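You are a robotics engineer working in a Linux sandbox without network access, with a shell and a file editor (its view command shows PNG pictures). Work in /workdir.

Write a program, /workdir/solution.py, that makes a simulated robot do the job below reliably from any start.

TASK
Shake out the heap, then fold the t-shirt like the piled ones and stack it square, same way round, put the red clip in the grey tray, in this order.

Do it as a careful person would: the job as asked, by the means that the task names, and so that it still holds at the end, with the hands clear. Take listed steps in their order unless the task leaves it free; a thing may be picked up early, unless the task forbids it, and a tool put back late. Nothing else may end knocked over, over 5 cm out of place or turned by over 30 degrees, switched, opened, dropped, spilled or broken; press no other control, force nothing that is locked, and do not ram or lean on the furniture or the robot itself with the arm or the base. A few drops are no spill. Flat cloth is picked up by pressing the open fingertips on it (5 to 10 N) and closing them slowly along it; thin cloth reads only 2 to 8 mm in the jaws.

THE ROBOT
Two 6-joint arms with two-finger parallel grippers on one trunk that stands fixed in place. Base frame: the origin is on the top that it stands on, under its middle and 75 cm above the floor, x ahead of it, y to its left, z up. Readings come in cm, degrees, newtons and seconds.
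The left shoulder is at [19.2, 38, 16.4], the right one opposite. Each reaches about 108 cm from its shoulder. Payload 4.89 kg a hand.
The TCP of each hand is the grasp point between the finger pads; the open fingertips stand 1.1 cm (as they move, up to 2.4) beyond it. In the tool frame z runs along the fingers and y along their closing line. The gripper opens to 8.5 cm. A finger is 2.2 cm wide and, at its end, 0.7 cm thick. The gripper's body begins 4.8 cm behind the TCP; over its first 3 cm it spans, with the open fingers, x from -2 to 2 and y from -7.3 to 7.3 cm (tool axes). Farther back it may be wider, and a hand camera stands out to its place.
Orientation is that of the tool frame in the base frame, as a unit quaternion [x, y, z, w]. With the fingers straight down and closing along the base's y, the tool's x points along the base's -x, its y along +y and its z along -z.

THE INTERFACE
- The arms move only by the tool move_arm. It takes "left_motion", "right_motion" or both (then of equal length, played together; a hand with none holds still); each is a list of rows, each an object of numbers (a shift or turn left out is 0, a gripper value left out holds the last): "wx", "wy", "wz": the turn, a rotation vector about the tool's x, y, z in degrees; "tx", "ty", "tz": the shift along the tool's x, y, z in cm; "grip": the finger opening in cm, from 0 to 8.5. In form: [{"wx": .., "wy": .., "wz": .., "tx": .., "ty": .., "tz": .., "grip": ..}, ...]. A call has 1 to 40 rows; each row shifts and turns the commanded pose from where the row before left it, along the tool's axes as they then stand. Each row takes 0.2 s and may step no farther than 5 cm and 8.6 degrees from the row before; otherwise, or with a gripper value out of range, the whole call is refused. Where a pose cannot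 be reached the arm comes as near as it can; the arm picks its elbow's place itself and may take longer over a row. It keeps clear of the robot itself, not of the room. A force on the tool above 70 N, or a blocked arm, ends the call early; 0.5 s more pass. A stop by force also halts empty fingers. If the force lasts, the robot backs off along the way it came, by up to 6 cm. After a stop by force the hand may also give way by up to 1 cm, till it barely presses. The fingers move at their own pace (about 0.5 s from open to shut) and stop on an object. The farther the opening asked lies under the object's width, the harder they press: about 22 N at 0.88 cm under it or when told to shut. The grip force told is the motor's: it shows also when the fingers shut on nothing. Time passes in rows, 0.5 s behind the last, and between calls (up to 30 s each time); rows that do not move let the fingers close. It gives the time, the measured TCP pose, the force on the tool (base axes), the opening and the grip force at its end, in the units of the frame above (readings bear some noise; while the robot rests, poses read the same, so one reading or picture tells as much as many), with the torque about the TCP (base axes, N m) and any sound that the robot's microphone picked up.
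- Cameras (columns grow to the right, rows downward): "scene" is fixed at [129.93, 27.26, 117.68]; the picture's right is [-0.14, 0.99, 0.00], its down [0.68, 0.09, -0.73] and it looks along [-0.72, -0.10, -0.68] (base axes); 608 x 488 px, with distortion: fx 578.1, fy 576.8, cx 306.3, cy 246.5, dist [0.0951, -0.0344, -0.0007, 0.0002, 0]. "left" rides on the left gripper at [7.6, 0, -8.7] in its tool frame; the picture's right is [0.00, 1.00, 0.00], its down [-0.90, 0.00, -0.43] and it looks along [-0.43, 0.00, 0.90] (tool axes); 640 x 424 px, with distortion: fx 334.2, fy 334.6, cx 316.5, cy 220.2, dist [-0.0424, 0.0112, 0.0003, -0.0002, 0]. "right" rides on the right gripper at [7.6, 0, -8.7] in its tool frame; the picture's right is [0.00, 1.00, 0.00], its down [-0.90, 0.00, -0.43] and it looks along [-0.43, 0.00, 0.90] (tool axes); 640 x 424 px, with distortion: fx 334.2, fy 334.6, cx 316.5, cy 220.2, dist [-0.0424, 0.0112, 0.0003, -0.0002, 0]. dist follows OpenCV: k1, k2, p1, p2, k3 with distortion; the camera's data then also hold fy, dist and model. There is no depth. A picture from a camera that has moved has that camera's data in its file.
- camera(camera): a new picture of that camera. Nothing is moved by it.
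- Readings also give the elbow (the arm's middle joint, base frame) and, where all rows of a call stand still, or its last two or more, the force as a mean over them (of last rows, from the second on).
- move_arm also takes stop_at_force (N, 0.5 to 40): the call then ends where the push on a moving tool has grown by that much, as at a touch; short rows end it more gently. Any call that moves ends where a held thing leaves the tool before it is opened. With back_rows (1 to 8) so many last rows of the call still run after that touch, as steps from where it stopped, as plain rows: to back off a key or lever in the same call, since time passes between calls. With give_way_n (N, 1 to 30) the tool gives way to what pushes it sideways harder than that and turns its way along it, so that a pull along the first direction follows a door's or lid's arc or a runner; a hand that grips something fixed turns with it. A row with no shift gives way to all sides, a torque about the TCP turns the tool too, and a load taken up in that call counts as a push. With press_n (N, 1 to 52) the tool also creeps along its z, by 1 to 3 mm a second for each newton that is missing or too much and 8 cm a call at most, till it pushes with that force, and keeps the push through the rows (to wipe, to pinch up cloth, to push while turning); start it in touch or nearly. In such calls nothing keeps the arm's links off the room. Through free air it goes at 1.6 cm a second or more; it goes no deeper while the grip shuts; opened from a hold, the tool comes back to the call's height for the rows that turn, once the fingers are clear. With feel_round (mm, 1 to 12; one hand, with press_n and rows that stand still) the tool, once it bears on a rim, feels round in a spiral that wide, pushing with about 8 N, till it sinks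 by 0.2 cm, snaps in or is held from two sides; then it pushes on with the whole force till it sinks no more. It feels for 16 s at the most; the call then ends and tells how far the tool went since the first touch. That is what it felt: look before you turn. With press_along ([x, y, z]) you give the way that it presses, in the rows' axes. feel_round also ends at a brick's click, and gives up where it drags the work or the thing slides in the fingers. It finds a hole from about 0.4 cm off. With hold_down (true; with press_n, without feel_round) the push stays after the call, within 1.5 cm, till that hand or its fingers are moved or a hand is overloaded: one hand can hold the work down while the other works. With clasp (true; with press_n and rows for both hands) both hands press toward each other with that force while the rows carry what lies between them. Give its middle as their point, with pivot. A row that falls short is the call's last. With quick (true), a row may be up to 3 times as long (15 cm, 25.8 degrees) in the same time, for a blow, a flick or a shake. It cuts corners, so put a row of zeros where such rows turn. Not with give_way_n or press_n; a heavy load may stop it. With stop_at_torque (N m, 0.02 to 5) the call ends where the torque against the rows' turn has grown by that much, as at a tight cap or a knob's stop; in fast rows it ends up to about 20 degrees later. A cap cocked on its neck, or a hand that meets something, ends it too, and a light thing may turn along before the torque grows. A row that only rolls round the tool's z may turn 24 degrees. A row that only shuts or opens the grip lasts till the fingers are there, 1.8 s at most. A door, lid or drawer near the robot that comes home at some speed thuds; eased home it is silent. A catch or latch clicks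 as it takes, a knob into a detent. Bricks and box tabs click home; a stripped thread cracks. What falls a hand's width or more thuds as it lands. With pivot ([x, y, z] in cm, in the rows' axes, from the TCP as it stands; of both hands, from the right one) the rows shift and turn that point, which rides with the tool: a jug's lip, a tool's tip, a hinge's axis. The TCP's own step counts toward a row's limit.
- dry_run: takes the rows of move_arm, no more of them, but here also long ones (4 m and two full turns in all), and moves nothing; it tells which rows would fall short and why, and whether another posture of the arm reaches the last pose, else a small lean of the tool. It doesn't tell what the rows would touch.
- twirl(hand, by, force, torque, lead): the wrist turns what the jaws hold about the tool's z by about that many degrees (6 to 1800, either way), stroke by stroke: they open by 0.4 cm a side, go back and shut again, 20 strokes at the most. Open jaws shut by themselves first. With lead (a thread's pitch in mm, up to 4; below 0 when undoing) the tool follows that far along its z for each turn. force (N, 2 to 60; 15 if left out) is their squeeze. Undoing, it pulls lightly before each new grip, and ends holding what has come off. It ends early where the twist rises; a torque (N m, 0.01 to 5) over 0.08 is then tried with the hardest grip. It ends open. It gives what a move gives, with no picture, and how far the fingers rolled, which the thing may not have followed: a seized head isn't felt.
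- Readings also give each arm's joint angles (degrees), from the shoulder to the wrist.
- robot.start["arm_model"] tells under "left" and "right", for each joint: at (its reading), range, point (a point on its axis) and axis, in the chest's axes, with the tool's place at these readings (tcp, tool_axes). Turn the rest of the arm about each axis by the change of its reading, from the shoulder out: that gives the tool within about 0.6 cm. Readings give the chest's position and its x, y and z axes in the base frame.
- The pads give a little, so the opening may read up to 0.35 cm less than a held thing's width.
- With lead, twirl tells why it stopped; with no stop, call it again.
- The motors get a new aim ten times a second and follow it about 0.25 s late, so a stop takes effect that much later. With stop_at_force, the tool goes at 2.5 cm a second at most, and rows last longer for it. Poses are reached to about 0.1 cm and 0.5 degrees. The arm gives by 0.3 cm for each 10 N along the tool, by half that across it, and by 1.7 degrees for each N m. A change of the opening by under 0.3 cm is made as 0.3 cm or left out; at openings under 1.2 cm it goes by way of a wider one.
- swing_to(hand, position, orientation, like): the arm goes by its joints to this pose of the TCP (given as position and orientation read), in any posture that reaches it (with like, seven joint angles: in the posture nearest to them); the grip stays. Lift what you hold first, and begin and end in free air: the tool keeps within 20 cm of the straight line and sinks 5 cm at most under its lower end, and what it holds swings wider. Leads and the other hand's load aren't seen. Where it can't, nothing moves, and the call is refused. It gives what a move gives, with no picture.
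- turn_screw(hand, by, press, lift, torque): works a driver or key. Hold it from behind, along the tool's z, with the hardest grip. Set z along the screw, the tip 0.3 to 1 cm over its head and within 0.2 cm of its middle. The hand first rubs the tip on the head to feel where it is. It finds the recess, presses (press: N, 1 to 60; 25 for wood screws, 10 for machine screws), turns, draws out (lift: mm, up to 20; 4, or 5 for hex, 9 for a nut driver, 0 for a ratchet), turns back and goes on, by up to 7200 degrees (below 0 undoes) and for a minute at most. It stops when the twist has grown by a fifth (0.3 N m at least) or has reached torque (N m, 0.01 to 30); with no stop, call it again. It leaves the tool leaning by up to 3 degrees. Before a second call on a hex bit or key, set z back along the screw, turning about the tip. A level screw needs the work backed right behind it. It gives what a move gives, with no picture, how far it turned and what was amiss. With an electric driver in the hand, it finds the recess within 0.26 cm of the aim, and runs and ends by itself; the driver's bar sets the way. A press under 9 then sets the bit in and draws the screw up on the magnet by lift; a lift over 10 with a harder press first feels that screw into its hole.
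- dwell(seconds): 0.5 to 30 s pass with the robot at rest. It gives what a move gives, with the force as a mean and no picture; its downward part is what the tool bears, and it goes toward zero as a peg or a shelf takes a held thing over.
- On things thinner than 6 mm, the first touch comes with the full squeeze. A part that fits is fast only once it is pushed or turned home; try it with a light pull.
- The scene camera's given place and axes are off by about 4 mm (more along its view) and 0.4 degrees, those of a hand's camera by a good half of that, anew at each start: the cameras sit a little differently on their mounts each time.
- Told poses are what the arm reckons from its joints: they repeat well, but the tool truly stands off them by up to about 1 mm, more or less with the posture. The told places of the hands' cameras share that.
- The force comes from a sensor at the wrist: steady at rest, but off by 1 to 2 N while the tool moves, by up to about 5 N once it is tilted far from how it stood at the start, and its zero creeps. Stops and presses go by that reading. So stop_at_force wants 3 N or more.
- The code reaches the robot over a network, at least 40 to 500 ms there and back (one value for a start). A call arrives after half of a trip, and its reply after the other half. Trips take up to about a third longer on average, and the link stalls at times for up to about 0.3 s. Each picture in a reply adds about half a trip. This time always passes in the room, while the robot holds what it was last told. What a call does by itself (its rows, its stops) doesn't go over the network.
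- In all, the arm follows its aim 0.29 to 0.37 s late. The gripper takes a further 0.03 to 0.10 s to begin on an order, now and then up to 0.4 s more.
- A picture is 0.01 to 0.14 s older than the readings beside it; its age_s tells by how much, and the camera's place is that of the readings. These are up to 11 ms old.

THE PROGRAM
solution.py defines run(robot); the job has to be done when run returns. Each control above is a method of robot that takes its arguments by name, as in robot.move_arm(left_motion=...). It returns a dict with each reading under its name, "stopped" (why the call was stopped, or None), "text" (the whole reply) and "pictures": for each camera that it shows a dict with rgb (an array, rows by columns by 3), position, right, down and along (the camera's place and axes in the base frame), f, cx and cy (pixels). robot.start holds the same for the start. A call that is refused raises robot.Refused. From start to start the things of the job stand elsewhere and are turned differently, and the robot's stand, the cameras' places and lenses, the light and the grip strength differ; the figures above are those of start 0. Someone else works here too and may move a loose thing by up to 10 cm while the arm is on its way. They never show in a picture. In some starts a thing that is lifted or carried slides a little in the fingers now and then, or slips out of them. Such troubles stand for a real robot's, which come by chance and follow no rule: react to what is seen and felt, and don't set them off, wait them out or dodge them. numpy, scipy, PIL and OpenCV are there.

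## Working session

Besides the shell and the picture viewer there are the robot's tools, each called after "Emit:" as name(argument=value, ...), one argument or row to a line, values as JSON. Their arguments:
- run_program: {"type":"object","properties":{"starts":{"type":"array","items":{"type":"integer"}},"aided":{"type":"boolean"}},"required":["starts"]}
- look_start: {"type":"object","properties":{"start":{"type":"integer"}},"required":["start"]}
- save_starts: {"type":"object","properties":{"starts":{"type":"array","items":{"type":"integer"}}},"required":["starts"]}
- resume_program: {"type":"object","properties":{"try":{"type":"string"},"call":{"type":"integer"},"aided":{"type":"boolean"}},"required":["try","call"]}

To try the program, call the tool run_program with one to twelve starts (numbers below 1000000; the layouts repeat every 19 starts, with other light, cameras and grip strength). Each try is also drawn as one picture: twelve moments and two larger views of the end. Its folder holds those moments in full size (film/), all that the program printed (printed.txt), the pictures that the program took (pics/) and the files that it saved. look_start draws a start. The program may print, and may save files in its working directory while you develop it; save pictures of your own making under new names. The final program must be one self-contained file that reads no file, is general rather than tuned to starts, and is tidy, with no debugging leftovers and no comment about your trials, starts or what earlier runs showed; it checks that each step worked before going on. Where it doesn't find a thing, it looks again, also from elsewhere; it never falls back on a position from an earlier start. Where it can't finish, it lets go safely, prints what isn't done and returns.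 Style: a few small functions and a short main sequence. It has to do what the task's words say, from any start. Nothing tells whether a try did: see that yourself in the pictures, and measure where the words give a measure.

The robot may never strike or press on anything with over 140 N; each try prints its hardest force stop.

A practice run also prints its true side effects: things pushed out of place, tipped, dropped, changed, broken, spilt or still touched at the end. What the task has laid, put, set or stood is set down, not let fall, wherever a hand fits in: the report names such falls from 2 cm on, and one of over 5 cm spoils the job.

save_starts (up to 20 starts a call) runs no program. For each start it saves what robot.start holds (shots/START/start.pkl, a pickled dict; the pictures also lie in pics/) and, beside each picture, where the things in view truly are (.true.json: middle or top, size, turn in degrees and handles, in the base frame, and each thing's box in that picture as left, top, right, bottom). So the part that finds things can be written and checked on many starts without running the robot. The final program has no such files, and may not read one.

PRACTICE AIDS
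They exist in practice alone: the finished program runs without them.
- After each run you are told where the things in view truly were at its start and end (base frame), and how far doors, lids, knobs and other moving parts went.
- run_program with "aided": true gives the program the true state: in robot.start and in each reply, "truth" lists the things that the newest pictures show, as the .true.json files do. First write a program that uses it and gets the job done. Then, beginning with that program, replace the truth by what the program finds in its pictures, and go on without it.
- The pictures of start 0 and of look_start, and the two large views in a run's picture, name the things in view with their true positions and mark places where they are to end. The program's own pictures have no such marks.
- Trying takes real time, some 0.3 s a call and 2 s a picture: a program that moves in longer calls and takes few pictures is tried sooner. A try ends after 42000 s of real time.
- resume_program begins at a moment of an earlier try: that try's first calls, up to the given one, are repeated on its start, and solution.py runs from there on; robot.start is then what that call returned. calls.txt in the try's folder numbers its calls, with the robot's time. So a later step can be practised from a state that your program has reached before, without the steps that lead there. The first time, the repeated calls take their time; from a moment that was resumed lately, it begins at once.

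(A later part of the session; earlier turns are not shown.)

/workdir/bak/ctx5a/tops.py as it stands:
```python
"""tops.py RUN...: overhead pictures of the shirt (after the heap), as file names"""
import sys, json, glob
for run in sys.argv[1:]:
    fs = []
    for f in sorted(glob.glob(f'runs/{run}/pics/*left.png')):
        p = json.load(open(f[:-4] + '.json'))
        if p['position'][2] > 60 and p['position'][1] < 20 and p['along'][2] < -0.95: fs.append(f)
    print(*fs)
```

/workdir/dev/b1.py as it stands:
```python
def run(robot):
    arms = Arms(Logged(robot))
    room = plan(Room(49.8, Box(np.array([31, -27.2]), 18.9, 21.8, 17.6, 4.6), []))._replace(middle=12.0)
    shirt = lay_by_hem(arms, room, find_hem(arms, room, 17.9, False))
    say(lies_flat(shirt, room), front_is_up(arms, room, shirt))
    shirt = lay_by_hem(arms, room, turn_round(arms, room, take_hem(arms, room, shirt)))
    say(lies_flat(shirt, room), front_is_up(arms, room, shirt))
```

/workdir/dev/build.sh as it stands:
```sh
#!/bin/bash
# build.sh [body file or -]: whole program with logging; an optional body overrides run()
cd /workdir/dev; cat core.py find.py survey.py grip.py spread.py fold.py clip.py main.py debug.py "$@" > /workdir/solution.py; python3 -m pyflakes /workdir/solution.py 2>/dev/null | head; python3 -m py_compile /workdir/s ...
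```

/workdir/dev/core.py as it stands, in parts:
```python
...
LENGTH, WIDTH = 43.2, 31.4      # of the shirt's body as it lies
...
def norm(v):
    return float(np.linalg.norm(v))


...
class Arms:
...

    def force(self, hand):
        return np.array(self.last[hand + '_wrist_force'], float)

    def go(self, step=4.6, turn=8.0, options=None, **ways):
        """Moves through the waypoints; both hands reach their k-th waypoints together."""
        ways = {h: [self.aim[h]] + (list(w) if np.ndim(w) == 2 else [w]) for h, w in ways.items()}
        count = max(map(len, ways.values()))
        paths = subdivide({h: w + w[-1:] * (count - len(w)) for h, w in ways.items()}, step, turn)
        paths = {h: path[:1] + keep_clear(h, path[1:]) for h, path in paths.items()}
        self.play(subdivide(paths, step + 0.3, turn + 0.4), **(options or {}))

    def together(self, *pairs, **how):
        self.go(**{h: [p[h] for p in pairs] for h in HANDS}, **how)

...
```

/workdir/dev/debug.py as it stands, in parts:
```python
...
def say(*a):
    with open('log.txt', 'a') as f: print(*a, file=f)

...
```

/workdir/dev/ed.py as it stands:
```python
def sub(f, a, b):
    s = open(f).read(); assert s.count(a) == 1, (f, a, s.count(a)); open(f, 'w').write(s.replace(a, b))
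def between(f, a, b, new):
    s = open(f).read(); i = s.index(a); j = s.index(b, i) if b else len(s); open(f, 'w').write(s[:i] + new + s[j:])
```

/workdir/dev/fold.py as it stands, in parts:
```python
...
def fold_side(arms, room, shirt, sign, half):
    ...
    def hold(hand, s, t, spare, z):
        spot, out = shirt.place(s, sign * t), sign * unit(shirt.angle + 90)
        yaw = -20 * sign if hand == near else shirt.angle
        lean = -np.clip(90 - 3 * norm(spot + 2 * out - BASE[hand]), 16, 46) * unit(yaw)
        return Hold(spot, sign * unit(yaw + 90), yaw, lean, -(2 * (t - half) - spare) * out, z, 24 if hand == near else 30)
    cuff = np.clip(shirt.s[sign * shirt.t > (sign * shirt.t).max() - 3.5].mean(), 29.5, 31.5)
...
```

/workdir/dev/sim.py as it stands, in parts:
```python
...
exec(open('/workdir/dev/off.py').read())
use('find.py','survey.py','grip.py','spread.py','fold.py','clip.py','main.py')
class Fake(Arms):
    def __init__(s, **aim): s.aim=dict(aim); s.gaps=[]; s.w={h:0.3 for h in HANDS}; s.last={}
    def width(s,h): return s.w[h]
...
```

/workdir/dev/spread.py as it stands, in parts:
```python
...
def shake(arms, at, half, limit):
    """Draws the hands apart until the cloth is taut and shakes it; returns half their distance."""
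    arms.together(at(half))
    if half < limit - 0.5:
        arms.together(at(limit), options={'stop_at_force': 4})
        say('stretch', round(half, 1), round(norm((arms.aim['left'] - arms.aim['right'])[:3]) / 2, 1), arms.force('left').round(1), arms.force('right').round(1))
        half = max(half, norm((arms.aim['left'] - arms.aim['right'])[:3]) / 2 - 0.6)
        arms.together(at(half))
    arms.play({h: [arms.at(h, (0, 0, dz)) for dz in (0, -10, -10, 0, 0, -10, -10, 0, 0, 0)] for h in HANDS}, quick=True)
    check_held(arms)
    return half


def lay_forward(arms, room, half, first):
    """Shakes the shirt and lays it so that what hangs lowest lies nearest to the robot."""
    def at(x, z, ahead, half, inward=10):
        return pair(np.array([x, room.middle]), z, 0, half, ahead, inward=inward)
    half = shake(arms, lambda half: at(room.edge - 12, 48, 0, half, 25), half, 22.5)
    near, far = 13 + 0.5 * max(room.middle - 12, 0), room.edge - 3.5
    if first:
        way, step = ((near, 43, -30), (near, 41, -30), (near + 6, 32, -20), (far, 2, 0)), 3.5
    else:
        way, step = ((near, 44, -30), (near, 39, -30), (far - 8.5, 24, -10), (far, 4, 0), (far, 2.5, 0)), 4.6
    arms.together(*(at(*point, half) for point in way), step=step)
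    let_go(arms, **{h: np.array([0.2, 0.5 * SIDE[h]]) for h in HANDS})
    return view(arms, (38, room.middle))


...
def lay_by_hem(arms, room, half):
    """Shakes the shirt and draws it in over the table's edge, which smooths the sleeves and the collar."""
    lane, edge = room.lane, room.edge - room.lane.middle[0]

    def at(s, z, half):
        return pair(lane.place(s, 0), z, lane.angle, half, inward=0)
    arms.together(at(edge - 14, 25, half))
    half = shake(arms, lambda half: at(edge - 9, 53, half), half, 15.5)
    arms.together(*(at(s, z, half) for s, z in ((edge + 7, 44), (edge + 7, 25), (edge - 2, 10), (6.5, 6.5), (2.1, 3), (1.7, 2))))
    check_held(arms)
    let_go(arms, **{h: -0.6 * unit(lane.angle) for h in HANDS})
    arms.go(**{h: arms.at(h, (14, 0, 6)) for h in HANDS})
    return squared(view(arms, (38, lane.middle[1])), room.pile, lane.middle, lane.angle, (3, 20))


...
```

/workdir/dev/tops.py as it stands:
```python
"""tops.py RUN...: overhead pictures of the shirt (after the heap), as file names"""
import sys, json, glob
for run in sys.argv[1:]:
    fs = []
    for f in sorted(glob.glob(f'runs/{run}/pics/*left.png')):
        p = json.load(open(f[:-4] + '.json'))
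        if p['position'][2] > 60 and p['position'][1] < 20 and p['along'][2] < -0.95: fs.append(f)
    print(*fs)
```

```bash
cd /workdir; cat runs/036_start50/log.txt | cut -c1-200; ls runs/036_start50/pics; python3 dev/orth.py 2 2 54 -18 38 0.2 0.4 runs/035_start50/pics/053_left.png $(ls runs/036_start50/pics/*left.png | tail -1)
```

```text
[1] t=121 L37.8,30.9,50.3 F1 w0.19 R37.7,-6.8,50.2 F-1 w0.24 
[2] t=124 L37.8,35.4,50.3 F1 w0.19 R37.7,-11.5,50.2 F-0 w0.24 
stretch 17.9 22.5 [ 0.1 -1.   1.1] [ 0.8  0.4 -0.1]
[3] t=125 L37.8,34.8,50.3 F1 w0.19 R37.7,-10.8,50.2 F-0 w0.24 
[4] t=127 L37.8,34.8,50.3 F0 w0.19 R37.7,-10.9,50.2 F-1 w0.24 
[5] t=133 L46.2,34.4,5.0 F1 w0.19 R46.3,-10.2,4.9 F1 w0.24 
[6] t=135 L46.9,35.9,12.9 F0 w3.05 R46.9,-11.8,12.9 F-0 w2.97 
[7] t=139 L41.1,11.9,50.8 F-0 w8.48 R37.9,-21.9,24.5 F-0 w2.97 
[8] look left [[[36,18,1],[43,35,0],[28,19,0],[44,-11,0]],0.41]
hem [35.2  3.8] 26.6 17.4 [-0.4  2.  -0.8 -1.  -0.4] [-0.08 -0.16 -0.1  -0.48] 571
085_left.json
085_left.png
```

View /workdir/view/a.png

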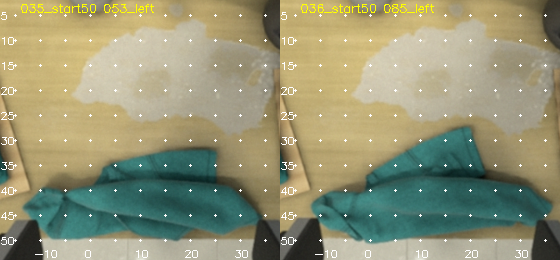

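```bash
cd /workdir && grep -e '^\[4[3-9]\]' -e '^\[5[0-2]\]' runs/035_start50/log.txt | cut -c1-110; cd dev; sed -i 's/24 if hand == near else 30/24/' fold.py
```

```text
[43] t=85 L32.5,17.9,7.3 F1 w4.00 R40.6,-10.3,7.4 F0 w3.97 
[44] t=86 L32.5,17.9,2.5 F5 w4.05 R40.6,-10.3,2.5 F1 w4.00 
[45] t=88 L34.5,17.9,2.7 F6 w0.24 R42.7,-10.4,2.6 F3 w0.27 
[46] t=90 L34.5,17.9,17.5 F-1 w0.24 R42.6,-10.4,17.5 F-0 w0.27 
[47] t=93 L37.8,27.8,50.3 F1 w0.24 R37.8,-3.8,50.3 F-1 w0.27 
[48] t=95 L37.8,27.9,50.2 F0 w0.24 R37.7,-3.8,50.3 F-1 w0.27 
[49] t=101 L46.2,27.1,4.9 F1 w0.24 R46.2,-3.2,5.0 F1 w0.27 
[50] t=103 L46.8,28.6,12.9 F1 w2.97 R46.8,-4.8,13.0 F0 w3.05 
[51] t=107 L41.2,12.1,50.9 F-1 w8.53 R37.9,-22.0,24.5 F0 w3.05 
[52] look left [[[31,-2,0],[18,23,1],[46,32,1],[46,-7,1]],0.55]
```

```bash
cd /workdir/dev && sed -i 's/17.9, False/14.9, False/' b1.py && ./build.sh b1.py
```

```text
(no output)
```

Emit:
resume_program(
  try="035_start50",
  call=46,
  aided=true,
)

```text
start 50: the program ran to its end; ended at 235 s after 53 calls; force stops 0; side effects: none; picture: runs/037_start50/film.png
truly, at the start (base frame, cm): teal t-shirt middle [26.9, 10.1, 3.7], its own corners (two of the hem, then the upper outer ends) [[18.9, 10.1, 0.2], [26.3, 11.3, 0.1], [31.8, 0.7, 0.1], [21.5, 18.3, 0.1]], the middle of its top edge [35.2, 8.8, 0.5], 19% lying open; red clip middle [31.6, 48.8, 1.6], turned 83.0 degrees; grey tray top [21.4, 43.1, 1.0], turned 96.0 degrees; washcloth middle [17.0, 59.8, 2.2], its own corners [[18.1, 64.6, 0.3], [10.9, 55.8, 0.3], [20.4, 57.7, 3.9], [26.3, 66.8, 0.3]], 28% lying open; clip tray middle [21.4, 43.1, 2.0], turned 96.0 degrees; returns board middle [26.6, 43.7, 0.3], turned 96.0 degrees; folded teal t-shirt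 middle [30.7, -27.5, 3.7], turned 108.0 degrees; folded teal t-shirt middle [30.4, -27.0, 1.6], turned 106.0 degrees; stock board middle [31.2, -26.8, 0.3], turned 107.0 degrees
truly, at the end (base frame, cm): teal t-shirt middle [31.7, 10.0, 0.4], its own corners (two of the hem, then the upper outer ends) [[11.0, 25.9, 0.7], [8.7, -2.9, 0.7], [42.5, -12.2, 1.0], [45.8, 23.5, 1.2]], the middle of its top edge [50.8, 9.4, 0.2], 90% lying open; red clip middle [31.6, 48.8, 1.6], turned 83.0 degrees; grey tray top [21.4, 43.1, 1.0], turned 96.0 degrees; folded teal t-shirt middle [30.7, -27.5, 3.7], turned 108.0 degrees; folded teal t-shirt middle [30.4, -27.0, 1.6], turned 106.0 degrees; stock board middle [31.2, -26.8, 0.3], turned 107.0 degrees; left drawer of the table middle [30.2, -26.0, -9.5], slid to 0.0 (shut 0.0, open 31.0); returns board middle [26.6, 43.7, 0.3], turned 96.0 degrees; clip tray middle [21.4, 43.1, 2.0], turned 96.0 degrees; right drawer of the table middle [30.2, 34.0, -9.5], slid to 0.0 (shut 0.0, open 31.0)
truly, parts that move: left drawer of the table slides from 0 (shut) to 310 (open) mm: 0 at the start, 0 to 0 on the way, 0 at the end; right drawer of the table slides from 0 (shut) to 310 (open) mm: 0 at the start, 0 to 0 on the way, 0 at the end; brown mailer left outer wall turns from 90 (shut) to 0 (open) degrees: -0 at the start, -0 to -0 on the way, -0 at the end; brown mailer left inner wall turns from 90 (shut) to 0 (open) degrees: 0 at the start, 0 to 0 on the way, 0 at the end; brown mailer left front ear turns from 90 (shut) to 0 (open) degrees: -0 at the start, -0 to -0 on the way, -0 at the end; brown mailer front wall turns from 90 (shut) to 0 (open) degrees: 0 at the start, 0 to 0 on the way, 0 at the end; brown mailer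 right inner wall turns from 90 (shut) to 0 (open) degrees: 0 at the start, 0 to 0 on the way, 0 at the end; brown mailer right outer wall turns from 90 (shut) to 0 (open) degrees: -0 at the start, -0 to -0 on the way, -0 at the end
```

```bash
cd /workdir; grep -v '^\[[0-9]*\] t=' runs/037_start50/log.txt | cut -c1-200; grep -B1 '^stretch' runs/037_start50/log.txt | grep '^\[' | cut -c1-160; python3 dev/orth.py 4 2 54 -18 38 0.2 0.4 $(python3 dev/tops.py 037_start50)
```

```text
stretch 14.9 22.5 [ 0.2 -1.9  0.5] [-0.2  2.  -0.5]
[8] look left [[[32,-5,0],[23,23,1],[44,37,1],[44,-10,0]],0.53]
hem [26.8  8.5] 15.9 14.9 [-0.4 -1.4 -1.4 -1.  -0.2] [-0.06 -0.02 -0.04  0.06] 761
stretch 13.3 15.5 [-0.8 -3.  -0.7] [-0.2  3.3 -0.2]
[22] look left [[[13,-6,0],[12,23,1],[47,28,1],[48,-8,1]],0.85]
flat [11.2  8.5] 1.9 14.6 15.6 [ 0.2 -0.  -0.   0.6  1. ] reach -19.4 19.2 42.0 1234
[24] look left [[[13,-6,0],[12,23,1],[47,28,1],[48,-8,1]],0.85]
neckline 200 0.004
face False [11.2, 8.55] 1.85
neckline 200 0.004
True False
[35] look left [[[46,7,0],[17,7,1],[13,26,0],[47,20,0]],0.51]
hem [30.5  7. ] 88.5 15.2 [-0.  -0.4 -0.2 -0.2  0.2] [ 0.04 -0.04  0.03 -0.03] 728
stretch 13.7 15.1 [-0.4 -2.9 -0.1] [ 0.1  2.5 -0.7]
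[50] look left [[[11,26,1],[9,-3,1],[42,-12,1],[46,24,1]],0.9]
flat [ 8.6 11.6] -4.8 15.2 15.4 [ 0.6  0.4 -0.  -0.4 -0.8] reach -21.4 19.4 42.4 1325
[52] look left [[[11,26,1],[9,-3,1],[42,-12,1],[46,24,1]],0.9]
neckline 209 0.047
face True [8.59, 11.6] -4.85
neckline 209 0.047
True True
[2] t=96 L37.9,35.4,50.2 F0 w0.24 R37.9,-11.4,50.3 F-0 w0.27 
[15] t=127 L40.9,24.7,55.5 F-1 w0.19 R40.9,-5.8,55.4 F-0 w0.24 
[43] t=208 L40.9,24.6,55.5 F-0 w0.35 R40.8,-5.6,55.4 F-1 w0.32 stopped in row 1 (right hand): the force on the tool changed by as much as was asked; the 
```

View /workdir/view/a.png

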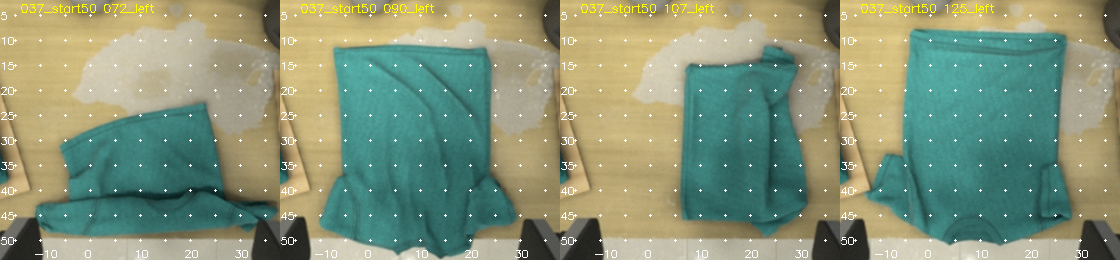

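```bash
cd /workdir/dev && cat > e5.py <<'EOF'
from ed import *
sub('spread.py', '''    if half < limit - 0.5:
        arms.together(at(limit), options={'stop_at_force': 4})
        say('stretch', round(half, 1), round(norm((arms.aim['left'] - arms.aim['right'])[:3]) / 2, 1), arms.force('left').round(1), arms.force('right').round(1))
        half = max(half, norm((arms.aim['left'] - arms.aim['right'])[:3]) / 2 - 0.6)
        arms.together(at(half))
''', '''    if half < limit - 0.3:
        arms.together(at(limit), options={'stop_at_force': 3.5})
        say('stretch', round(half, 1), round(arms.apart() / 2, 1), arms.force('left').round(1), arms.force('right').round(1))
        half = max(half, arms.apart() / 2 - 1) if arms.last['stopped'] else limit
        arms.together(at(half))
''')
sub('core.py', "    def force(self, hand):", "    def apart(self):\n        return norm((self.aim['left'] - self.aim['right'])[:3])\n\n    def force(self, hand):")
sub('main.py', "norm((arms.aim['left'] - arms.aim['right'])[:3]) / 2", "arms.apart() / 2")
sub('spread.py', "half, 22.5)", "half, 22)")
sub('spread.py', "half, 15.5)", "half, WIDTH / 2 - 1.5)")
sub('core.py', "        paths = {h: path[:1] + keep_clear", "        paths = {h: path[:1] + keep_clear")
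EOF
python3 e5.py; sed -i "s/s.last={}/s.last={'stopped':None}/" sim.py; ./build.sh && python3 mock.py 033_start17 && grep -v '^\[' /tmp/mock/log.txt | cut -c1-100 | sed -n '3,12p'; mkdir -p ../bak/ctx6a; cp *.py ../bak/ctx6a/
```

```text
room 50.2 [ 28.9 -17.2] [-28.2  22.1  18.    4.4] (array([11. , 12.5]), 0) 16.5
tip [43.9  4.5 43.2] 26.1
tip [44.5 14.5 24.8] 43.3
stretch 21.7 22.0 [0. 0. 0.] [0. 0. 0.]
hem [32.3  9.4] 27.1 21.3 [-0.2 -4.  -6.8 -4.8 -1. ] [-0.58  0.62 -0.51 -0.21] 792
stretch 16.9 22.0 [0. 0. 0.] [0. 0. 0.]
hem [16.8 11.6] 0.0 15.3 [-0.2 -1.  -1.4 -1.  -0. ] [-0.1   0.1  -0.06  0.01] 1031
flat [11.  12.5] 0.4 15.2 15.8 [0.4 0.2 0.2 0.2 0.2] reach -21.0 19.0 42.6 1320
neckline 204 -0.001
face False [11.0, 12.47] 0.35
```

Emit:
run_program(
  starts=[57,58,59,60,61,63,64,65,66,68,70,71],
  aided=true,
)

```text
start 57: the program ran to its end; ended at 296 s after 128 calls; force stops 0; side effects: none; picture: runs/038_start57/film.png
truly, at the start (base frame, cm): teal t-shirt middle [26.9, 10.1, 3.7], its own corners (two of the hem, then the upper outer ends) [[18.9, 10.1, 0.2], [26.3, 11.3, 0.1], [31.8, 0.7, 0.1], [21.5, 18.3, 0.1]], the middle of its top edge [35.2, 8.8, 0.5], 19% lying open; red clip middle [30.9, 50.8, 1.6], turned 156.0 degrees; grey tray top [21.2, 44.1, 1.0], turned 95.0 degrees; washcloth middle [17.0, 59.8, 2.2], its own corners [[18.1, 64.6, 0.3], [10.9, 55.8, 0.3], [20.4, 57.7, 3.9], [26.3, 66.8, 0.3]], 28% lying open; clip tray middle [21.2, 44.1, 2.0], turned 95.0 degrees; returns board middle [26.4, 44.5, 0.3], turned 95.0 degrees; folded teal t-shirt middle [31.0, -25.0, 3.7], turned 88.0 degrees; folded teal t-shirt middle [31.2, -24.0, 1.6], turned 86.0 degrees; stock board middle [31.8, -24.6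, 0.3], turned 87.0 degrees
truly, at the end (base frame, cm): teal t-shirt middle [31.8, -24.5, 6.2], its own corners (two of the hem, then the upper outer ends) [[21.9, -29.2, 5.4], [21.3, -18.9, 6.4], [29.3, -25.1, 5.2], [25.5, -28.3, 5.9]], the middle of its top edge [22.0, -22.0, 5.8], 27% lying open; red clip middle [21.0, 44.5, 2.0], turned -170.0 degrees; grey tray top [21.2, 44.1, 1.0], turned 95.0 degrees; folded teal t-shirt middle [31.0, -25.0, 3.7], turned 88.0 degrees; folded teal t-shirt middle [31.2, -24.0, 1.6], turned 86.0 degrees; stock board middle [31.8, -24.6, 0.3], turned 87.0 degrees; returns board middle [26.4, 44.5, 0.3], turned 95.0 degrees; clip tray middle [21.2, 44.1, 2.0], turned 95.0 degrees; left drawer of the table middle [30.2, -26.0, -9.5], slid to 0.0 (shut 0.0, open 31.0); right drawer of the table middle [30.2, 34.0, -9.5], slid to 0.0 (shut 0.0, open 31.0)
truly, parts that move: left drawer of the table slides from 0 (shut) to 310 (open) mm: 0 at the start, 0 to 0 on the way, 0 at the end; right drawer of the table slides from 0 (shut) to 310 (open) mm: 0 at the start, 0 to 0 on the way, 0 at the end; brown mailer left outer wall turns from 90 (shut) to 0 (open) degrees: -0 at the start, -0 to -0 on the way, -0 at the end; brown mailer left inner wall turns from 90 (shut) to 0 (open) degrees: 0 at the start, 0 to 0 on the way, 0 at the end; brown mailer left front ear turns from 90 (shut) to 0 (open) degrees: -0 at the start, -0 to -0 on the way, -0 at the end; brown mailer front wall turns from 90 (shut) to 0 (open) degrees: 0 at the start, 0 to 0 on the way, 0 at the end; brown mailer right inner wall turns from 90 (shut) to 0 (open) degrees: 0 at the start, 0 to 0 on the way, 0 at the end; brown mailer right wall top turns from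 90 (shut) to 0 (open) degrees: 0 at the start, 0 to 0 on the way, 0 at the end

start 58: the program ran to its end; ended at 433 s after 202 calls; force stops 0; side effects: none; picture: runs/038_start58/film.png
truly, at the start (base frame, cm): teal t-shirt middle [26.1, 9.9, 3.7], its own corners (two of the hem, then the upper outer ends) [[34.1, 9.9, 0.2], [26.7, 8.7, 0.1], [21.2, 19.3, 0.1], [31.5, 1.7, 0.1]], the middle of its top edge [17.8, 11.2, 0.5], 19% lying open; red clip middle [35.5, 38.1, 1.6], turned -30.0 degrees; grey tray top [25.9, 42.6, 1.0], turned 89.0 degrees; returns board middle [31.1, 42.5, 0.3], turned 89.0 degrees; clip tray middle [25.9, 42.6, 2.0], turned 89.0 degrees; folded teal t-shirt middle [32.1, -26.7, 3.7], turned 84.0 degrees; folded teal t-shirt middle [32.3, -25.3, 1.6], turned 82.0 degrees; stock board middle [32.8, -26.3, 0.3], turned 83.0 degrees; washcloth middle [17.0, 59.8, 2.2], its own corners [[18.1, 64.6, 0.3], [10.9, 55.8, 0.3], [20.4, 57.7, 3.9], [26.3, 66.8, 0.3]], 28% lying open
truly, at the end (base frame, cm): teal t-shirt middle [33.0, -25.9, 6.4], its own corners (two of the hem, then the upper outer ends) [[22.2, -31.4, 5.5], [25.5, -24.2, 7.1], [29.2, -22.1, 7.2], [29.4, -22.8, 7.8]], the middle of its top edge [23.5, -23.7, 5.5], 25% lying open; red clip middle [26.1, 42.8, 2.0], turned 3.0 degrees; grey tray top [25.9, 42.6, 1.0], turned 89.0 degrees; folded teal t-shirt middle [32.1, -26.7, 3.7], turned 84.0 degrees; folded teal t-shirt middle [32.3, -25.3, 1.6], turned 82.0 degrees; stock board middle [32.8, -26.3, 0.3], turned 83.0 degrees; returns board middle [31.1, 42.5, 0.3], turned 89.0 degrees; clip tray middle [25.9, 42.6, 2.0], turned 89.0 degrees; left drawer of the table middle [30.2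, -26.0, -9.5], slid to 0.0 (shut 0.0, open 31.0); right drawer of the table middle [30.2, 34.0, -9.5], slid to 0.0 (shut 0.0, open 31.0)
truly, parts that move: left drawer of the table slides from 0 (shut) to 310 (open) mm: 0 at the start, 0 to 0 on the way, 0 at the end; right drawer of the table slides from 0 (shut) to 310 (open) mm: 0 at the start, 0 to 0 on the way, 0 at the end; brown mailer front wall turns from 90 (shut) to 0 (open) degrees: 0 at the start, 0 to 0 on the way, 0 at the end; brown mailer right front ear turns from 90 (shut) to 0 (open) degrees: -0 at the start, -0 to -0 on the way, -0 at the end; brown mailer left front ear turns from 90 (shut) to 0 (open) degrees: -0 at the start, -0 to -0 on the way, -0 at the end
Starting on the shirt again: the hem did not come to lie open

start 59: the program ran to its end; ended at 496 s after 248 calls; force stops 0; side effects: none; picture: runs/038_start59/film.png
truly, at the start (base frame, cm): teal t-shirt middle [26.1, 14.9, 3.7], its own corners (two of the hem, then the upper outer ends) [[34.1, 14.9, 0.2], [26.7, 13.7, 0.1], [21.2, 24.3, 0.1], [31.5, 6.7, 0.1]], the middle of its top edge [17.8, 16.2, 0.5], 19% lying open; red clip middle [38.9, 54.7, 1.6], turned 143.0 degrees; grey tray top [25.0, 45.5, 1.0], turned 104.0 degrees; washcloth middle [17.0, 64.8, 2.2], its own corners [[18.1, 69.6, 0.3], [10.9, 60.8, 0.3], [20.4, 62.7, 3.9], [26.3, 71.8, 0.3]], 28% lying open; clip tray middle [25.0, 45.5, 2.0], turned 104.0 degrees; returns board middle [30.1, 46.8, 0.3], turned 104.0 degrees; folded teal t-shirt middle [28.3, -23.0, 3.7], turned 79.0 degrees; folded teal t-shirt middle [28.7, -21.9, 1.6], turned 76.0 degrees; stock board middle [29.2, -22.7, 0.3], turned 77.0 degrees
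truly, at the end (base frame, cm): teal t-shirt middle [45.5, 12.2, 1.8], its own corners (two of the hem, then the upper outer ends) [[43.8, -6.6, 0.4], [38.6, -6.6, 0.8], [44.3, 5.4, 2.5], [41.6, 27.9, 0.2]], the middle of its top edge [47.7, 23.2, 4.0], 35% lying open; red clip middle [24.9, 46.2, 2.0], turned -168.0 degrees; grey tray top [25.0, 45.5, 1.0], turned 104.0 degrees; folded teal t-shirt middle [28.3, -23.0, 3.7], turned 79.0 degrees; folded teal t-shirt middle [28.7, -21.9, 1.6], turned 76.0 degrees; stock board middle [29.2, -22.7, 0.3], turned 77.0 degrees; clip tray middle [25.0, 45.5, 2.0], turned 104.0 degrees; returns board middle [30.1, 46.8, 0.3], turned 104.0 degrees; left drawer of the table middle [30.2, -21.0, -9.5], slid to 0.0 (shut 0.0, open 31.0); right drawer of the table middle [30.2, 39.0, -9.5], slid to 0.0 (shut 0.0, open 31.0)
truly, parts that move: left drawer of the table slides from 0 (shut) to 310 (open) mm: 0 at the start, 0 to 0 on the way, 0 at the end; right drawer of the table slides from 0 (shut) to 310 (open) mm: 0 at the start, 0 to 0 on the way, 0 at the end; brown mailer left front ear turns from 90 (shut) to 0 (open) degrees: -0 at the start, -0 to -0 on the way, -0 at the end; brown mailer front wall turns from 90 (shut) to 0 (open) degrees: 0 at the start, 0 to 0 on the way, 0 at the end; brown mailer right outer wall turns from 90 (shut) to 0 (open) degrees: -0 at the start, -0 to -0 on the way, -0 at the end; brown mailer right front ear turns from 90 (shut) to 0 (open) degrees: -0 at the start, -0 to -0 on the way, -0 at the end
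Starting on the shirt again: the hem did not come to lie open
Starting on the shirt again: the hem did not come to lie open
Starting on the shirt again: the hem did not come to lie open
Not done: the shirt is not folded and stacked

start 60: the program ran to its end; ended at 579 s after 290 calls; force stops 0; side effects: none; picture: runs/038_start60/film.png
truly, at the start (base frame, cm): teal t-shirt middle [26.1, 19.9, 3.7], its own corners (two of the hem, then the upper outer ends) [[34.1, 19.9, 0.2], [26.7, 18.7, 0.1], [21.2, 29.3, 0.1], [31.5, 11.7, 0.1]], the middle of its top edge [17.8, 21.2, 0.5], 19% lying open; red clip middle [42.4, 58.2, 1.5], turned -142.0 degrees; grey tray top [27.0, 52.1, 1.0], turned 29.0 degrees; washcloth middle [17.0, 69.8, 2.2], its own corners [[18.1, 74.6, 0.3], [10.9, 65.8, 0.3], [20.4, 67.7, 3.9], [26.3, 76.8, 0.3]], 28% lying open; clip tray middle [27.0, 52.1, 2.0], turned 29.0 degrees; returns board middle [30.5, 55.0, 0.3], turned 90.0 degrees; folded teal t-shirt middle [26.1, -19.7, 3.7], turned 97.0 degrees; folded teal t-shirt middle [25.9, -19.3, 1.6], turned 95.0 degrees; stock board middle [26.8, -19.1, 0.3], turned 96.0 degrees
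truly, at the end (base frame, cm): teal t-shirt middle [27.4, -18.7, 6.2], its own corners (two of the hem, then the upper outer ends) [[21.1, -30.1, 5.2], [17.3, -15.2, 5.5], [22.6, -16.1, 5.9], [22.6, -20.6, 6.3]], the middle of its top edge [17.5, -19.6, 4.9], 27% lying open; red clip middle [27.3, 52.3, 2.0], turned -155.0 degrees; grey tray top [27.1, 52.1, 1.0], turned 29.0 degrees; folded teal t-shirt middle [26.1, -19.7, 3.7], turned 97.0 degrees; folded teal t-shirt middle [25.9, -19.3, 1.6], turned 95.0 degrees; stock board middle [26.8, -19.1, 0.3], turned 96.0 degrees; left drawer of the table middle [30.2, -16.0, -9.5], slid to 0.0 (shut 0.0, open 31.0); clip tray middle [27.1, 52.1, 2.0], turned 29.0 degrees; returns board middle [30.5, 55.0, 0.3], turned 90.0 degrees; right drawer of the table middle [30.2, 44.0, -9.5], slid to 0.0 (shut 0.0, open 31.0)
truly, parts that move: left drawer of the table slides from 0 (shut) to 310 (open) mm: 0 at the start, 0 to 0 on the way, 0 at the end; right drawer of the table slides from 0 (shut) to 310 (open) mm: 0 at the start, 0 to 0 on the way, 0 at the end; brown mailer left front ear turns from 90 (shut) to 0 (open) degrees: -0 at the start, -0 to -0 on the way, -0 at the end; brown mailer front wall turns from 90 (shut) to 0 (open) degrees: 0 at the start, 0 to 0 on the way, 0 at the end; brown mailer right front ear turns from 90 (shut) to 0 (open) degrees: -0 at the start, -0 to -0 on the way, -0 at the end
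Starting on the shirt again: the hem did not come to lie open
Starting on the shirt again: the hem did not come to lie open

start 61: the program ran to its end; ended at 327 s after 130 calls; force stops 0; side effects: none; picture: runs/038_start61/film.png
truly, at the start (base frame, cm): teal t-shirt middle [37.8, 67.1, 3.7], its own corners (two of the hem, then the upper outer ends) [[37.3, 75.0, 0.2], [38.9, 67.8, 0.1], [28.8, 61.6, 0.1], [45.7, 73.1, 0.2]], the middle of its top edge [37.1, 58.7, 0.5], 19% lying open; red clip middle [36.5, 50.5, 1.6], turned 0.0 degrees; grey tray top [24.8, 44.6, 1.0], turned -17.0 degrees; washcloth middle [12.0, 64.8, 2.2], its own corners [[13.1, 69.6, 0.3], [5.9, 60.8, 0.3], [15.4, 62.7, 3.9], [21.3, 71.8, 0.3]], 28% lying open; clip tray middle [24.8, 44.6, 2.0], turned -17.0 degrees; returns board middle [27.0, 47.2, 0.3], turned 101.0 degrees; folded teal t-shirt middle [26.3, -20.9, 3.7], turned 103.0 degrees; folded teal t-shirt middle [26.1, -20.7, 1.6], turned 101.0 degrees; stock board middle [26.9, -20.3, 0.3], turned 102.0 degrees
truly, at the end (base frame, cm): teal t-shirt middle [27.5, -19.9, 6.1], its own corners (two of the hem, then the upper outer ends) [[20.0, -27.8, 5.7], [16.2, -18.0, 5.6], [23.2, -17.3, 5.5], [24.1, -27.6, 6.0]], the middle of its top edge [17.0, -20.9, 5.0], 28% lying open; red clip middle [24.2, 44.8, 2.0], turned 8.0 degrees; grey tray top [24.8, 44.6, 1.0], turned -17.0 degrees; folded teal t-shirt middle [26.3, -20.9, 3.7], turned 103.0 degrees; stock board middle [26.9, -20.3, 0.3], turned 102.0 degrees; clip tray middle [24.8, 44.6, 2.0], turned -17.0 degrees; returns board middle [27.0, 47.2, 0.3], turned 101.0 degrees; right drawer of the table middle [25.2, 39.0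, -9.5], slid to 0.0 (shut 0.0, open 31.0)
truly, parts that move: right drawer of the table slides from 0 (shut) to 310 (open) mm: 0 at the start, 0 to 0 on the way, 0 at the end; left drawer of the table slides from 0 (shut) to 310 (open) mm: 0 at the start, 0 to 0 on the way, 0 at the end; brown mailer front wall turns from 90 (shut) to 0 (open) degrees: 0 at the start, 0 to 0 on the way, 0 at the end; brown mailer left front ear turns from 90 (shut) to 0 (open) degrees: -0 at the start, -0 to -0 on the way, -0 at the end

start 63: the program ran to its end; ended at 625 s after 291 calls; force stops 0; side effects: returned tee on the floor; picture: runs/038_start63/film.png
truly, at the start (base frame, cm): teal t-shirt middle [26.1, 9.9, 3.7], its own corners (two of the hem, then the upper outer ends) [[34.1, 9.9, 0.2], [26.7, 8.7, 0.1], [21.2, 19.3, 0.1], [31.5, 1.7, 0.1]], the middle of its top edge [17.8, 11.2, 0.5], 19% lying open; red clip middle [33.3, 49.0, 1.6], turned -85.0 degrees; grey tray top [25.3, 45.0, 1.0], turned 90.0 degrees; washcloth middle [17.0, 59.8, 2.2], its own corners [[18.1, 64.6, 0.3], [10.9, 55.8, 0.3], [20.4, 57.7, 3.9], [26.3, 66.8, 0.3]], 28% lying open; clip tray middle [25.3, 45.0, 2.0], turned 90.0 degrees; returns board middle [30.5, 45.0, 0.3], turned 90.0 degrees
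truly, at the end (base frame, cm): red clip middle [24.8, 45.3, 2.0], turned 10.0 degrees; grey tray top [25.1, 45.0, 1.0], turned 91.0 degrees; folded teal t-shirt middle [30.5, -30.1, 3.7], turned 84.0 degrees; folded teal t-shirt middle [30.7, -28.8, 1.6], turned 82.0 degrees; stock board middle [31.2, -29.7, 0.3], turned 83.0 degrees; returns board middle [30.5, 45.0, 0.3], turned 90.0 degrees; clip tray middle [25.1, 45.0, 2.0], turned 91.0 degrees; right drawer of the table middle [30.2, 34.0, -9.5], slid to 0.0 (shut 0.0, open 31.0)
truly, parts that move: right drawer of the table slides from 0 (shut) to 310 (open) mm: 0 at the start, 0 to 0 on the way, 0 at the end; left drawer of the table slides from 0 (shut) to 310 (open) mm: 0 at the start, 0 to 0 on the way, 0 at the end; brown mailer right front ear turns from 90 (shut) to 0 (open) degrees: -0 at the start, -0 to -0 on the way, -0 at the end; brown mailer front wall turns from 90 (shut) to 0 (open) degrees: 0 at the start, 0 to 0 on the way, 0 at the end; brown mailer left front ear turns from 90 (shut) to 0 (open) degrees: -0 at the start, -0 to -0 on the way, -0 at the end
Starting on the shirt again: the hem did not come to lie open
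Starting on the shirt again: the hem did not come to lie open
Starting on the shirt again: the fingers did not get the cloth
Not done: the shirt is not folded and stacked

start 64: the program ran to its end; ended at 521 s after 251 calls; force stops 0; side effects: none; picture: runs/038_start64/film.png
truly, at the start (base frame, cm): teal t-shirt middle [26.1, 19.9, 3.7], its own corners (two of the hem, then the upper outer ends) [[34.1, 19.9, 0.2], [26.7, 18.7, 0.1], [21.2, 29.3, 0.1], [31.5, 11.7, 0.1]], the middle of its top edge [17.8, 21.2, 0.5], 19% lying open; red clip middle [34.0, 61.5, 1.4], turned 0.0 degrees; grey tray top [28.7, 50.3, 1.0], turned 93.0 degrees; washcloth middle [17.0, 69.8, 2.2], its own corners [[18.1, 74.6, 0.3], [10.9, 65.8, 0.3], [20.4, 67.7, 3.9], [26.3, 76.8, 0.3]], 28% lying open; clip tray middle [28.7, 50.3, 2.0], turned 93.0 degrees; returns board middle [32.0, 54.5, 0.3], turned 91.0 degrees; folded teal t-shirt middle [30.1, -18.5, 3.7], turned 80.0 degrees; folded teal t-shirt middle [30.4, -17.2, 1.6], turned 78.0 degrees; stock board middle [30.9, -18.1, 0.3], turned 79.0 degrees
truly, at the end (base frame, cm): teal t-shirt middle [47.0, 17.1, 1.4], its own corners (two of the hem, then the upper outer ends) [[35.0, 23.3, 0.2], [51.1, 39.2, -0.1], [39.9, 25.2, 0.5], [46.6, -5.2, 0.5]], the middle of its top edge [47.7, 4.5, 0.9], 35% lying open; red clip middle [29.0, 50.4, 2.0], turned 19.0 degrees; grey tray top [28.7, 50.3, 1.0], turned 93.0 degrees; folded teal t-shirt middle [30.1, -18.4, 3.7], turned 80.0 degrees; folded teal t-shirt middle [30.5, -17.2, 1.6], turned 78.0 degrees; stock board middle [30.9, -18.1, 0.3], turned 79.0 degrees; left drawer of the table middle [30.2, -16.0, -9.5], slid to 0.0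 (shut 0.0, open 31.0); clip tray middle [28.7, 50.3, 2.0], turned 93.0 degrees; returns board middle [31.9, 54.5, 0.3], turned 91.0 degrees; right drawer of the table middle [30.2, 44.0, -9.5], slid to 0.0 (shut 0.0, open 31.0)
truly, parts that move: left drawer of the table slides from 0 (shut) to 310 (open) mm: 0 at the start, 0 to 0 on the way, 0 at the end; right drawer of the table slides from 0 (shut) to 310 (open) mm: 0 at the start, 0 to 0 on the way, 0 at the end; brown mailer left front ear turns from 90 (shut) to 0 (open) degrees: -0 at the start, -0 to -0 on the way, -0 at the end; brown mailer front wall turns from 90 (shut) to 0 (open) degrees: 0 at the start, 0 to 0 on the way, 0 at the end; brown mailer right front ear turns from 90 (shut) to 0 (open) degrees: -0 at the start, -0 to -0 on the way, -0 at the end
Starting on the shirt again: the hem did not come to lie open
Starting on the shirt again: an arm fell short
Starting on the shirt again: the hem did not come to lie open
Not done: the shirt is not folded and stacked

start 65: the program ran to its end; ended at 403 s after 194 calls; force stops 0; side effects: none; picture: runs/038_start65/film.png
truly, at the start (base frame, cm): teal t-shirt middle [26.9, 20.1, 3.7], its own corners (two of the hem, then the upper outer ends) [[18.9, 20.1, 0.2], [26.3, 21.3, 0.1], [31.8, 10.7, 0.1], [21.5, 28.3, 0.1]], the middle of its top edge [35.2, 18.8, 0.5], 19% lying open; red clip middle [40.3, 61.9, 1.4], turned -10.0 degrees; grey tray top [30.1, 49.2, 1.0], turned 164.0 degrees; clip tray middle [30.1, 49.2, 2.0], turned 164.0 degrees; returns board middle [30.5, 55.0, 0.3], turned 90.0 degrees; folded teal t-shirt middle [28.5, -18.5, 3.7], turned 72.0 degrees; right drawer of the table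 middle [30.2, 44.0, -9.5], slid to 0.0 (shut 0.0, open 31.0); washcloth middle [17.0, 69.8, 2.2], its own corners [[18.1, 74.6, 0.3], [10.9, 65.8, 0.3], [20.4, 67.7, 3.9], [26.3, 76.8, 0.3]], 28% lying open; folded teal t-shirt middle [29.0, -17.9, 1.6], turned 70.0 degrees; stock board middle [29.3, -18.3, 0.3], turned 71.0 degrees
truly, at the end (base frame, cm): teal t-shirt middle [29.6, -18.2, 6.1], its own corners (two of the hem, then the upper outer ends) [[16.6, -23.9, 5.2], [21.2, -11.6, 5.7], [26.7, -14.2, 5.6], [23.6, -20.4, 5.7]], the middle of its top edge [20.2, -14.6, 5.7], 27% lying open; red clip middle [30.4, 48.9, 2.0], turned 18.0 degrees; grey tray top [30.1, 49.2, 1.0], turned 164.0 degrees; folded teal t-shirt middle [28.5, -18.5, 3.7], turned 72.0 degrees; folded teal t-shirt middle [29.0, -17.9, 1.6], turned 70.0 degrees; stock board middle [29.4, -18.3, 0.3], turned 71.0 degrees; clip tray middle [30.1, 49.2, 2.0], turned 164.0 degrees; left drawer of the table middle [30.2, -16.0, -9.5], slid to 0.0 (shut 0.0, open 31.0); returns board middle [30.5, 55.0, 0.3], turned 90.0 degrees; right drawer of the table middle [30.2, 44.0, -9.5], slid to 0.0 (shut 0.0, open 31.0)
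truly, parts that move: right drawer of the table slides from 0 (shut) to 310 (open) mm: 0 at the start, 0 to 0 on the way, 0 at the end; left drawer of the table slides from 0 (shut) to 310 (open) mm: 0 at the start, 0 to 0 on the way, 0 at the end; brown mailer front wall turns from 90 (shut) to 0 (open) degrees: 0 at the start, 0 to 0 on the way, 0 at the end; brown mailer right front ear turns from 90 (shut) to 0 (open) degrees: -0 at the start, -0 to -0 on the way, -0 at the end; brown mailer left front ear turns from 90 (shut) to 0 (open) degrees: -0 at the start, -0 to -0 on the way, -0 at the end
Starting on the shirt again: the hem did not come to lie open

start 66: the program ran to its end; ended at 436 s after 195 calls; force stops 0; side effects: none; picture: runs/038_start66/film.png
truly, at the start (base frame, cm): teal t-shirt middle [26.9, 10.1, 3.7], its own corners (two of the hem, then the upper outer ends) [[18.9, 10.1, 0.2], [26.3, 11.3, 0.1], [31.8, 0.7, 0.1], [21.5, 18.3, 0.1]], the middle of its top edge [35.2, 8.8, 0.5], 19% lying open; red clip middle [31.2, 51.6, 1.5], turned -27.0 degrees; grey tray top [26.9, 41.9, 1.0], turned -1.0 degrees; washcloth middle [17.0, 59.8, 2.2], its own corners [[18.1, 64.6, 0.3], [10.9, 55.8, 0.3], [20.4, 57.7, 3.9], [26.3, 66.8, 0.3]], 28% lying open; returns board middle [30.5, 45.0, 0.3], turned 90.0 degrees; clip tray middle [26.9, 41.9, 2.0], turned -1.0 degrees; folded teal t-shirt middle [29.6, -27.1, 3.7], turned 104.0 degrees; folded teal t-shirt middle [29.4, -26.9, 1.6], turned 101.0 degrees
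truly, at the end (base frame, cm): teal t-shirt middle [31.2, -26.6, 6.0], its own corners (two of the hem, then the upper outer ends) [[22.8, -38.3, 5.8], [21.1, -26.1, 5.7], [24.4, -21.6, 6.2], [27.8, -27.2, 5.3]], the middle of its top edge [21.3, -28.6, 5.4], 27% lying open; red clip middle [27.3, 42.1, 2.0], turned 0.0 degrees; grey tray top [26.9, 41.9, 1.0], turned -1.0 degrees; folded teal t-shirt middle [29.6, -27.1, 3.7], turned 104.0 degrees; folded teal t-shirt middle [29.4, -26.9, 1.6], turned 101.0 degrees; stock board middle [30.2, -26.5, 0.3], turned 103.0 degrees; clip tray middle [26.9, 41.9, 2.0], turned -1.0 degrees; returns board middle [30.5, 45.0, 0.3], turned 90.0 degrees; left drawer of the table middle [30.2, -26.0, -9.5], slid to 0.0 (shut 0.0, open 31.0); right drawer of the table middle [30.2, 34.0, -9.5], slid to 0.0 (shut 0.0, open 31.0)
truly, parts that move: left drawer of the table slides from 0 (shut) to 310 (open) mm: 0 at the start, 0 to 0 on the way, 0 at the end; right drawer of the table slides from 0 (shut) to 310 (open) mm: 0 at the start, 0 to 0 on the way, 0 at the end; brown mailer front wall turns from 90 (shut) to 0 (open) degrees: 0 at the start, 0 to 0 on the way, 0 at the end; brown mailer right front ear turns from 90 (shut) to 0 (open) degrees: -0 at the start, -0 to -0 on the way, -0 at the end; brown mailer left front ear turns from 90 (shut) to 0 (open) degrees: -0 at the start, -0 to -0 on the way, -0 at the end
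Starting on the shirt again: the cloth slipped out

start 68: the program ran to its end; ended at 274 s after 128 calls; force stops 0; side effects: none; picture: runs/038_start68/film.png
truly, at the start (base frame, cm): teal t-shirt middle [26.9, 15.1, 3.7], its own corners (two of the hem, then the upper outer ends) [[18.9, 15.1, 0.2], [26.3, 16.3, 0.1], [31.8, 5.7, 0.1], [21.5, 23.3, 0.1]], the middle of its top edge [35.2, 13.8, 0.5], 19% lying open; red clip middle [42.3, 54.4, 1.4], turned -78.0 degrees; grey tray top [26.1, 47.3, 1.0], turned 100.0 degrees; washcloth middle [17.0, 64.8, 2.2], its own corners [[18.1, 69.6, 0.3], [10.9, 60.8, 0.3], [20.4, 62.7, 3.9], [26.3, 71.8, 0.3]], 28% lying open; folded teal t-shirt middle [29.8, -20.1, 3.7], turned 92.0 degrees; clip tray middle [26.1, 47.3, 2.0], turned 100.0 degrees; folded teal t-shirt middle [29.9, -19.4, 1.6], turned 90.0 degrees; stock board middle [30.5, -19.6, 0.3], turned 91.0 degrees; returns board middle [31.3, 48.3, 0.3], turned 100.0 degrees
truly, at the end (base frame, cm): teal t-shirt middle [30.9, -19.9, 6.1], its own corners (two of the hem, then the upper outer ends) [[22.0, -28.4, 5.6], [20.9, -17.4, 6.4], [27.4, -15.5, 5.6], [23.7, -24.1, 6.3]], the middle of its top edge [20.2, -17.9, 6.2], 29% lying open; red clip middle [26.6, 47.9, 2.0], turned 17.0 degrees; grey tray top [26.2, 47.4, 1.0], turned 101.0 degrees; folded teal t-shirt middle [29.8, -20.1, 3.7], turned 92.0 degrees; folded teal t-shirt middle [29.9, -19.4, 1.6], turned 90.0 degrees; stock board middle [30.5, -19.6, 0.3], turned 91.0 degrees; clip tray middle [26.2, 47.4, 2.0], turned 101.0 degrees; returns board middle [31.3, 48.3, 0.3], turned 100.0 degrees; left drawer of the table middle [30.2, -21.0, -9.5],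 slid to 0.0 (shut 0.0, open 31.0); right drawer of the table middle [30.2, 39.0, -9.5], slid to 0.0 (shut 0.0, open 31.0)
truly, parts that move: left drawer of the table slides from 0 (shut) to 310 (open) mm: 0 at the start, 0 to 0 on the way, 0 at the end; right drawer of the table slides from 0 (shut) to 310 (open) mm: 0 at the start, 0 to 0 on the way, 0 at the end; brown mailer left outer wall turns from 90 (shut) to 0 (open) degrees: -0 at the start, -0 to -0 on the way, -0 at the end; brown mailer left inner wall turns from 90 (shut) to 0 (open) degrees: 0 at the start, 0 to 0 on the way, 0 at the end; brown mailer left front ear turns from 90 (shut) to 0 (open) degrees: -0 at the start, -0 to -0 on the way, -0 at the end; brown mailer front wall turns from 90 (shut) to 0 (open) degrees: 0 at the start, 0 to 0 on the way, 0 at the end; brown mailer right outer wall turns from 90 (shut) to 0 (open) degrees: -0 at the start, -0 to -0 on the way, -0 at the end; brown mailer right inner wall turns from 90 (shut) to 0 (open) degrees: 0 at the start, 0 to 0 on the way, 0 at the end

start 70: the program ran to its end; ended at 230 s after 121 calls; force stops 0; side effects: returned tee on the floor; picture: runs/038_start70/film.png
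truly, at the start (base frame, cm): teal t-shirt middle [26.9, 20.1, 3.7], its own corners (two of the hem, then the upper outer ends) [[18.9, 20.1, 0.2], [26.3, 21.3, 0.1], [31.8, 10.7, 0.1], [21.5, 28.3, 0.1]], the middle of its top edge [35.2, 18.8, 0.5], 19% lying open; red clip middle [38.5, 54.8, 1.6], turned -153.0 degrees; grey tray top [30.2, 43.8, 0.9], turned 87.0 degrees; clip tray middle [30.2, 43.7, 1.8], turned 87.0 degrees; returns board middle [29.0, 51.8, 0.3], turned 100.0 degrees; folded teal t-shirt middle [32.6, -18.6, 3.7], turned 96.0 degrees; folded teal t-shirt middle [32.4, -18.1, 1.6], turned 94.0 degrees; stock board middle [33.3, -18.0, 0.3], turned 95.0 degrees; right drawer of the table middle [30.2, 44.0, -9.5], slid to 0.0 (shut 0.0, open 31.0); washcloth middle [17.0, 69.8, 2.2], its own corners [[18.1, 74.6, 0.3], [10.9, 65.8, 0.3], [20.4, 67.7, 3.9], [26.3, 76.8, 0.3]], 28% lying open
truly, at the end (base frame, cm): red clip middle [30.7, 44.4, 1.9], turned -175.0 degrees; grey tray top [30.4, 44.0, 0.9], turned 88.0 degrees; folded teal t-shirt middle [32.6, -18.6, 3.7], turned 96.0 degrees; folded teal t-shirt middle [32.4, -18.1, 1.6], turned 94.0 degrees; stock board middle [33.3, -18.0, 0.3], turned 95.0 degrees; clip tray middle [30.4, 43.9, 1.9], turned 88.0 degrees; returns board middle [29.0, 51.8, 0.3], turned 100.0 degrees; right drawer of the table middle [30.2, 44.0, -9.5], slid to 0.0 (shut 0.0, open 31.0)
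truly, parts that move: right drawer of the table slides from 0 (shut) to 310 (open) mm: 0 at the start, 0 to 0 on the way, 0 at the end
Starting on the shirt again: the shirt is not where it was laid
Starting on the shirt again: the shirt was not found
Starting on the shirt again: the shirt was not found
Not done: the shirt is not folded and stacked

start 71: the program ran to its end; ended at 427 s after 215 calls; force stops 0; side effects: none; picture: runs/038_start71/film.png
truly, at the start (base frame, cm): teal t-shirt middle [26.9, 20.1, 3.7], its own corners (two of the hem, then the upper outer ends) [[18.9, 20.1, 0.2], [26.3, 21.3, 0.1], [31.8, 10.7, 0.1], [21.5, 28.3, 0.1]], the middle of its top edge [35.2, 18.8, 0.5], 19% lying open; red clip middle [39.2, 52.7, 1.6], turned 142.0 degrees; grey tray top [25.5, 53.9, 1.0], turned 90.0 degrees; returns board middle [30.7, 53.9, 0.3], turned 90.0 degrees; clip tray middle [25.5, 53.9, 2.0], turned 90.0 degrees; right drawer of the table middle [30.2, 44.0, -9.5], slid to 0.0 (shut 0.0, open 31.0); folded teal t-shirt middle [27.7, -15.3, 3.7], turned 64.0 degrees; folded teal t-shirt middle [28.3, -15.1, 1.6], turned 62.0 degrees; stock board middle [28.6, -15.2, 0.3], turned 63.0 degrees; washcloth middle [17.0, 69.8, 2.2], its own corners [[18.1, 74.6, 0.3], [10.9, 65.8, 0.3], [20.4, 67.7, 3.9], [26.3, 76.8, 0.3]], 28% lying open
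truly, at the end (base frame, cm): teal t-shirt middle [39.3, 16.9, 0.8], its own corners (two of the hem, then the upper outer ends) [[28.6, 38.2, 0.2], [44.0, 38.2, 2.5], [43.4, 5.0, 1.4], [19.9, 8.8, 0.2]], the middle of its top edge [42.2, -2.7, 0.3], 67% lying open; red clip middle [25.7, 54.0, 2.0], turned -149.0 degrees; grey tray top [25.5, 53.9, 1.0], turned 90.0 degrees; folded teal t-shirt middle [29.4, -16.3, 3.7], turned 59.0 degrees; folded teal t-shirt middle [30.1, -16.1, 1.6], turned 56.0 degrees; stock board middle [30.3, -16.3, 0.3], turned 58.0 degrees; returns board middle [30.7, 53.9, 0.3], turned 90.0 degrees; clip tray middle [25.5, 53.9, 2.0], turned 90.0 degrees; right drawer of the table middle [30.2, 44.0, -9.5], slid to 0.0 (shut 0.0, open 31.0)
truly, parts that move: right drawer of the table slides from 0 (shut) to 310 (open) mm: 0 at the start, 0 to 0 on the way, 0 at the end
Starting on the shirt again: the cloth slipped out
Starting on the shirt again: the hem did not come to lie open
Starting on the shirt again: the hem did not come to lie open
Not done: the shirt is not folded and stacked
```

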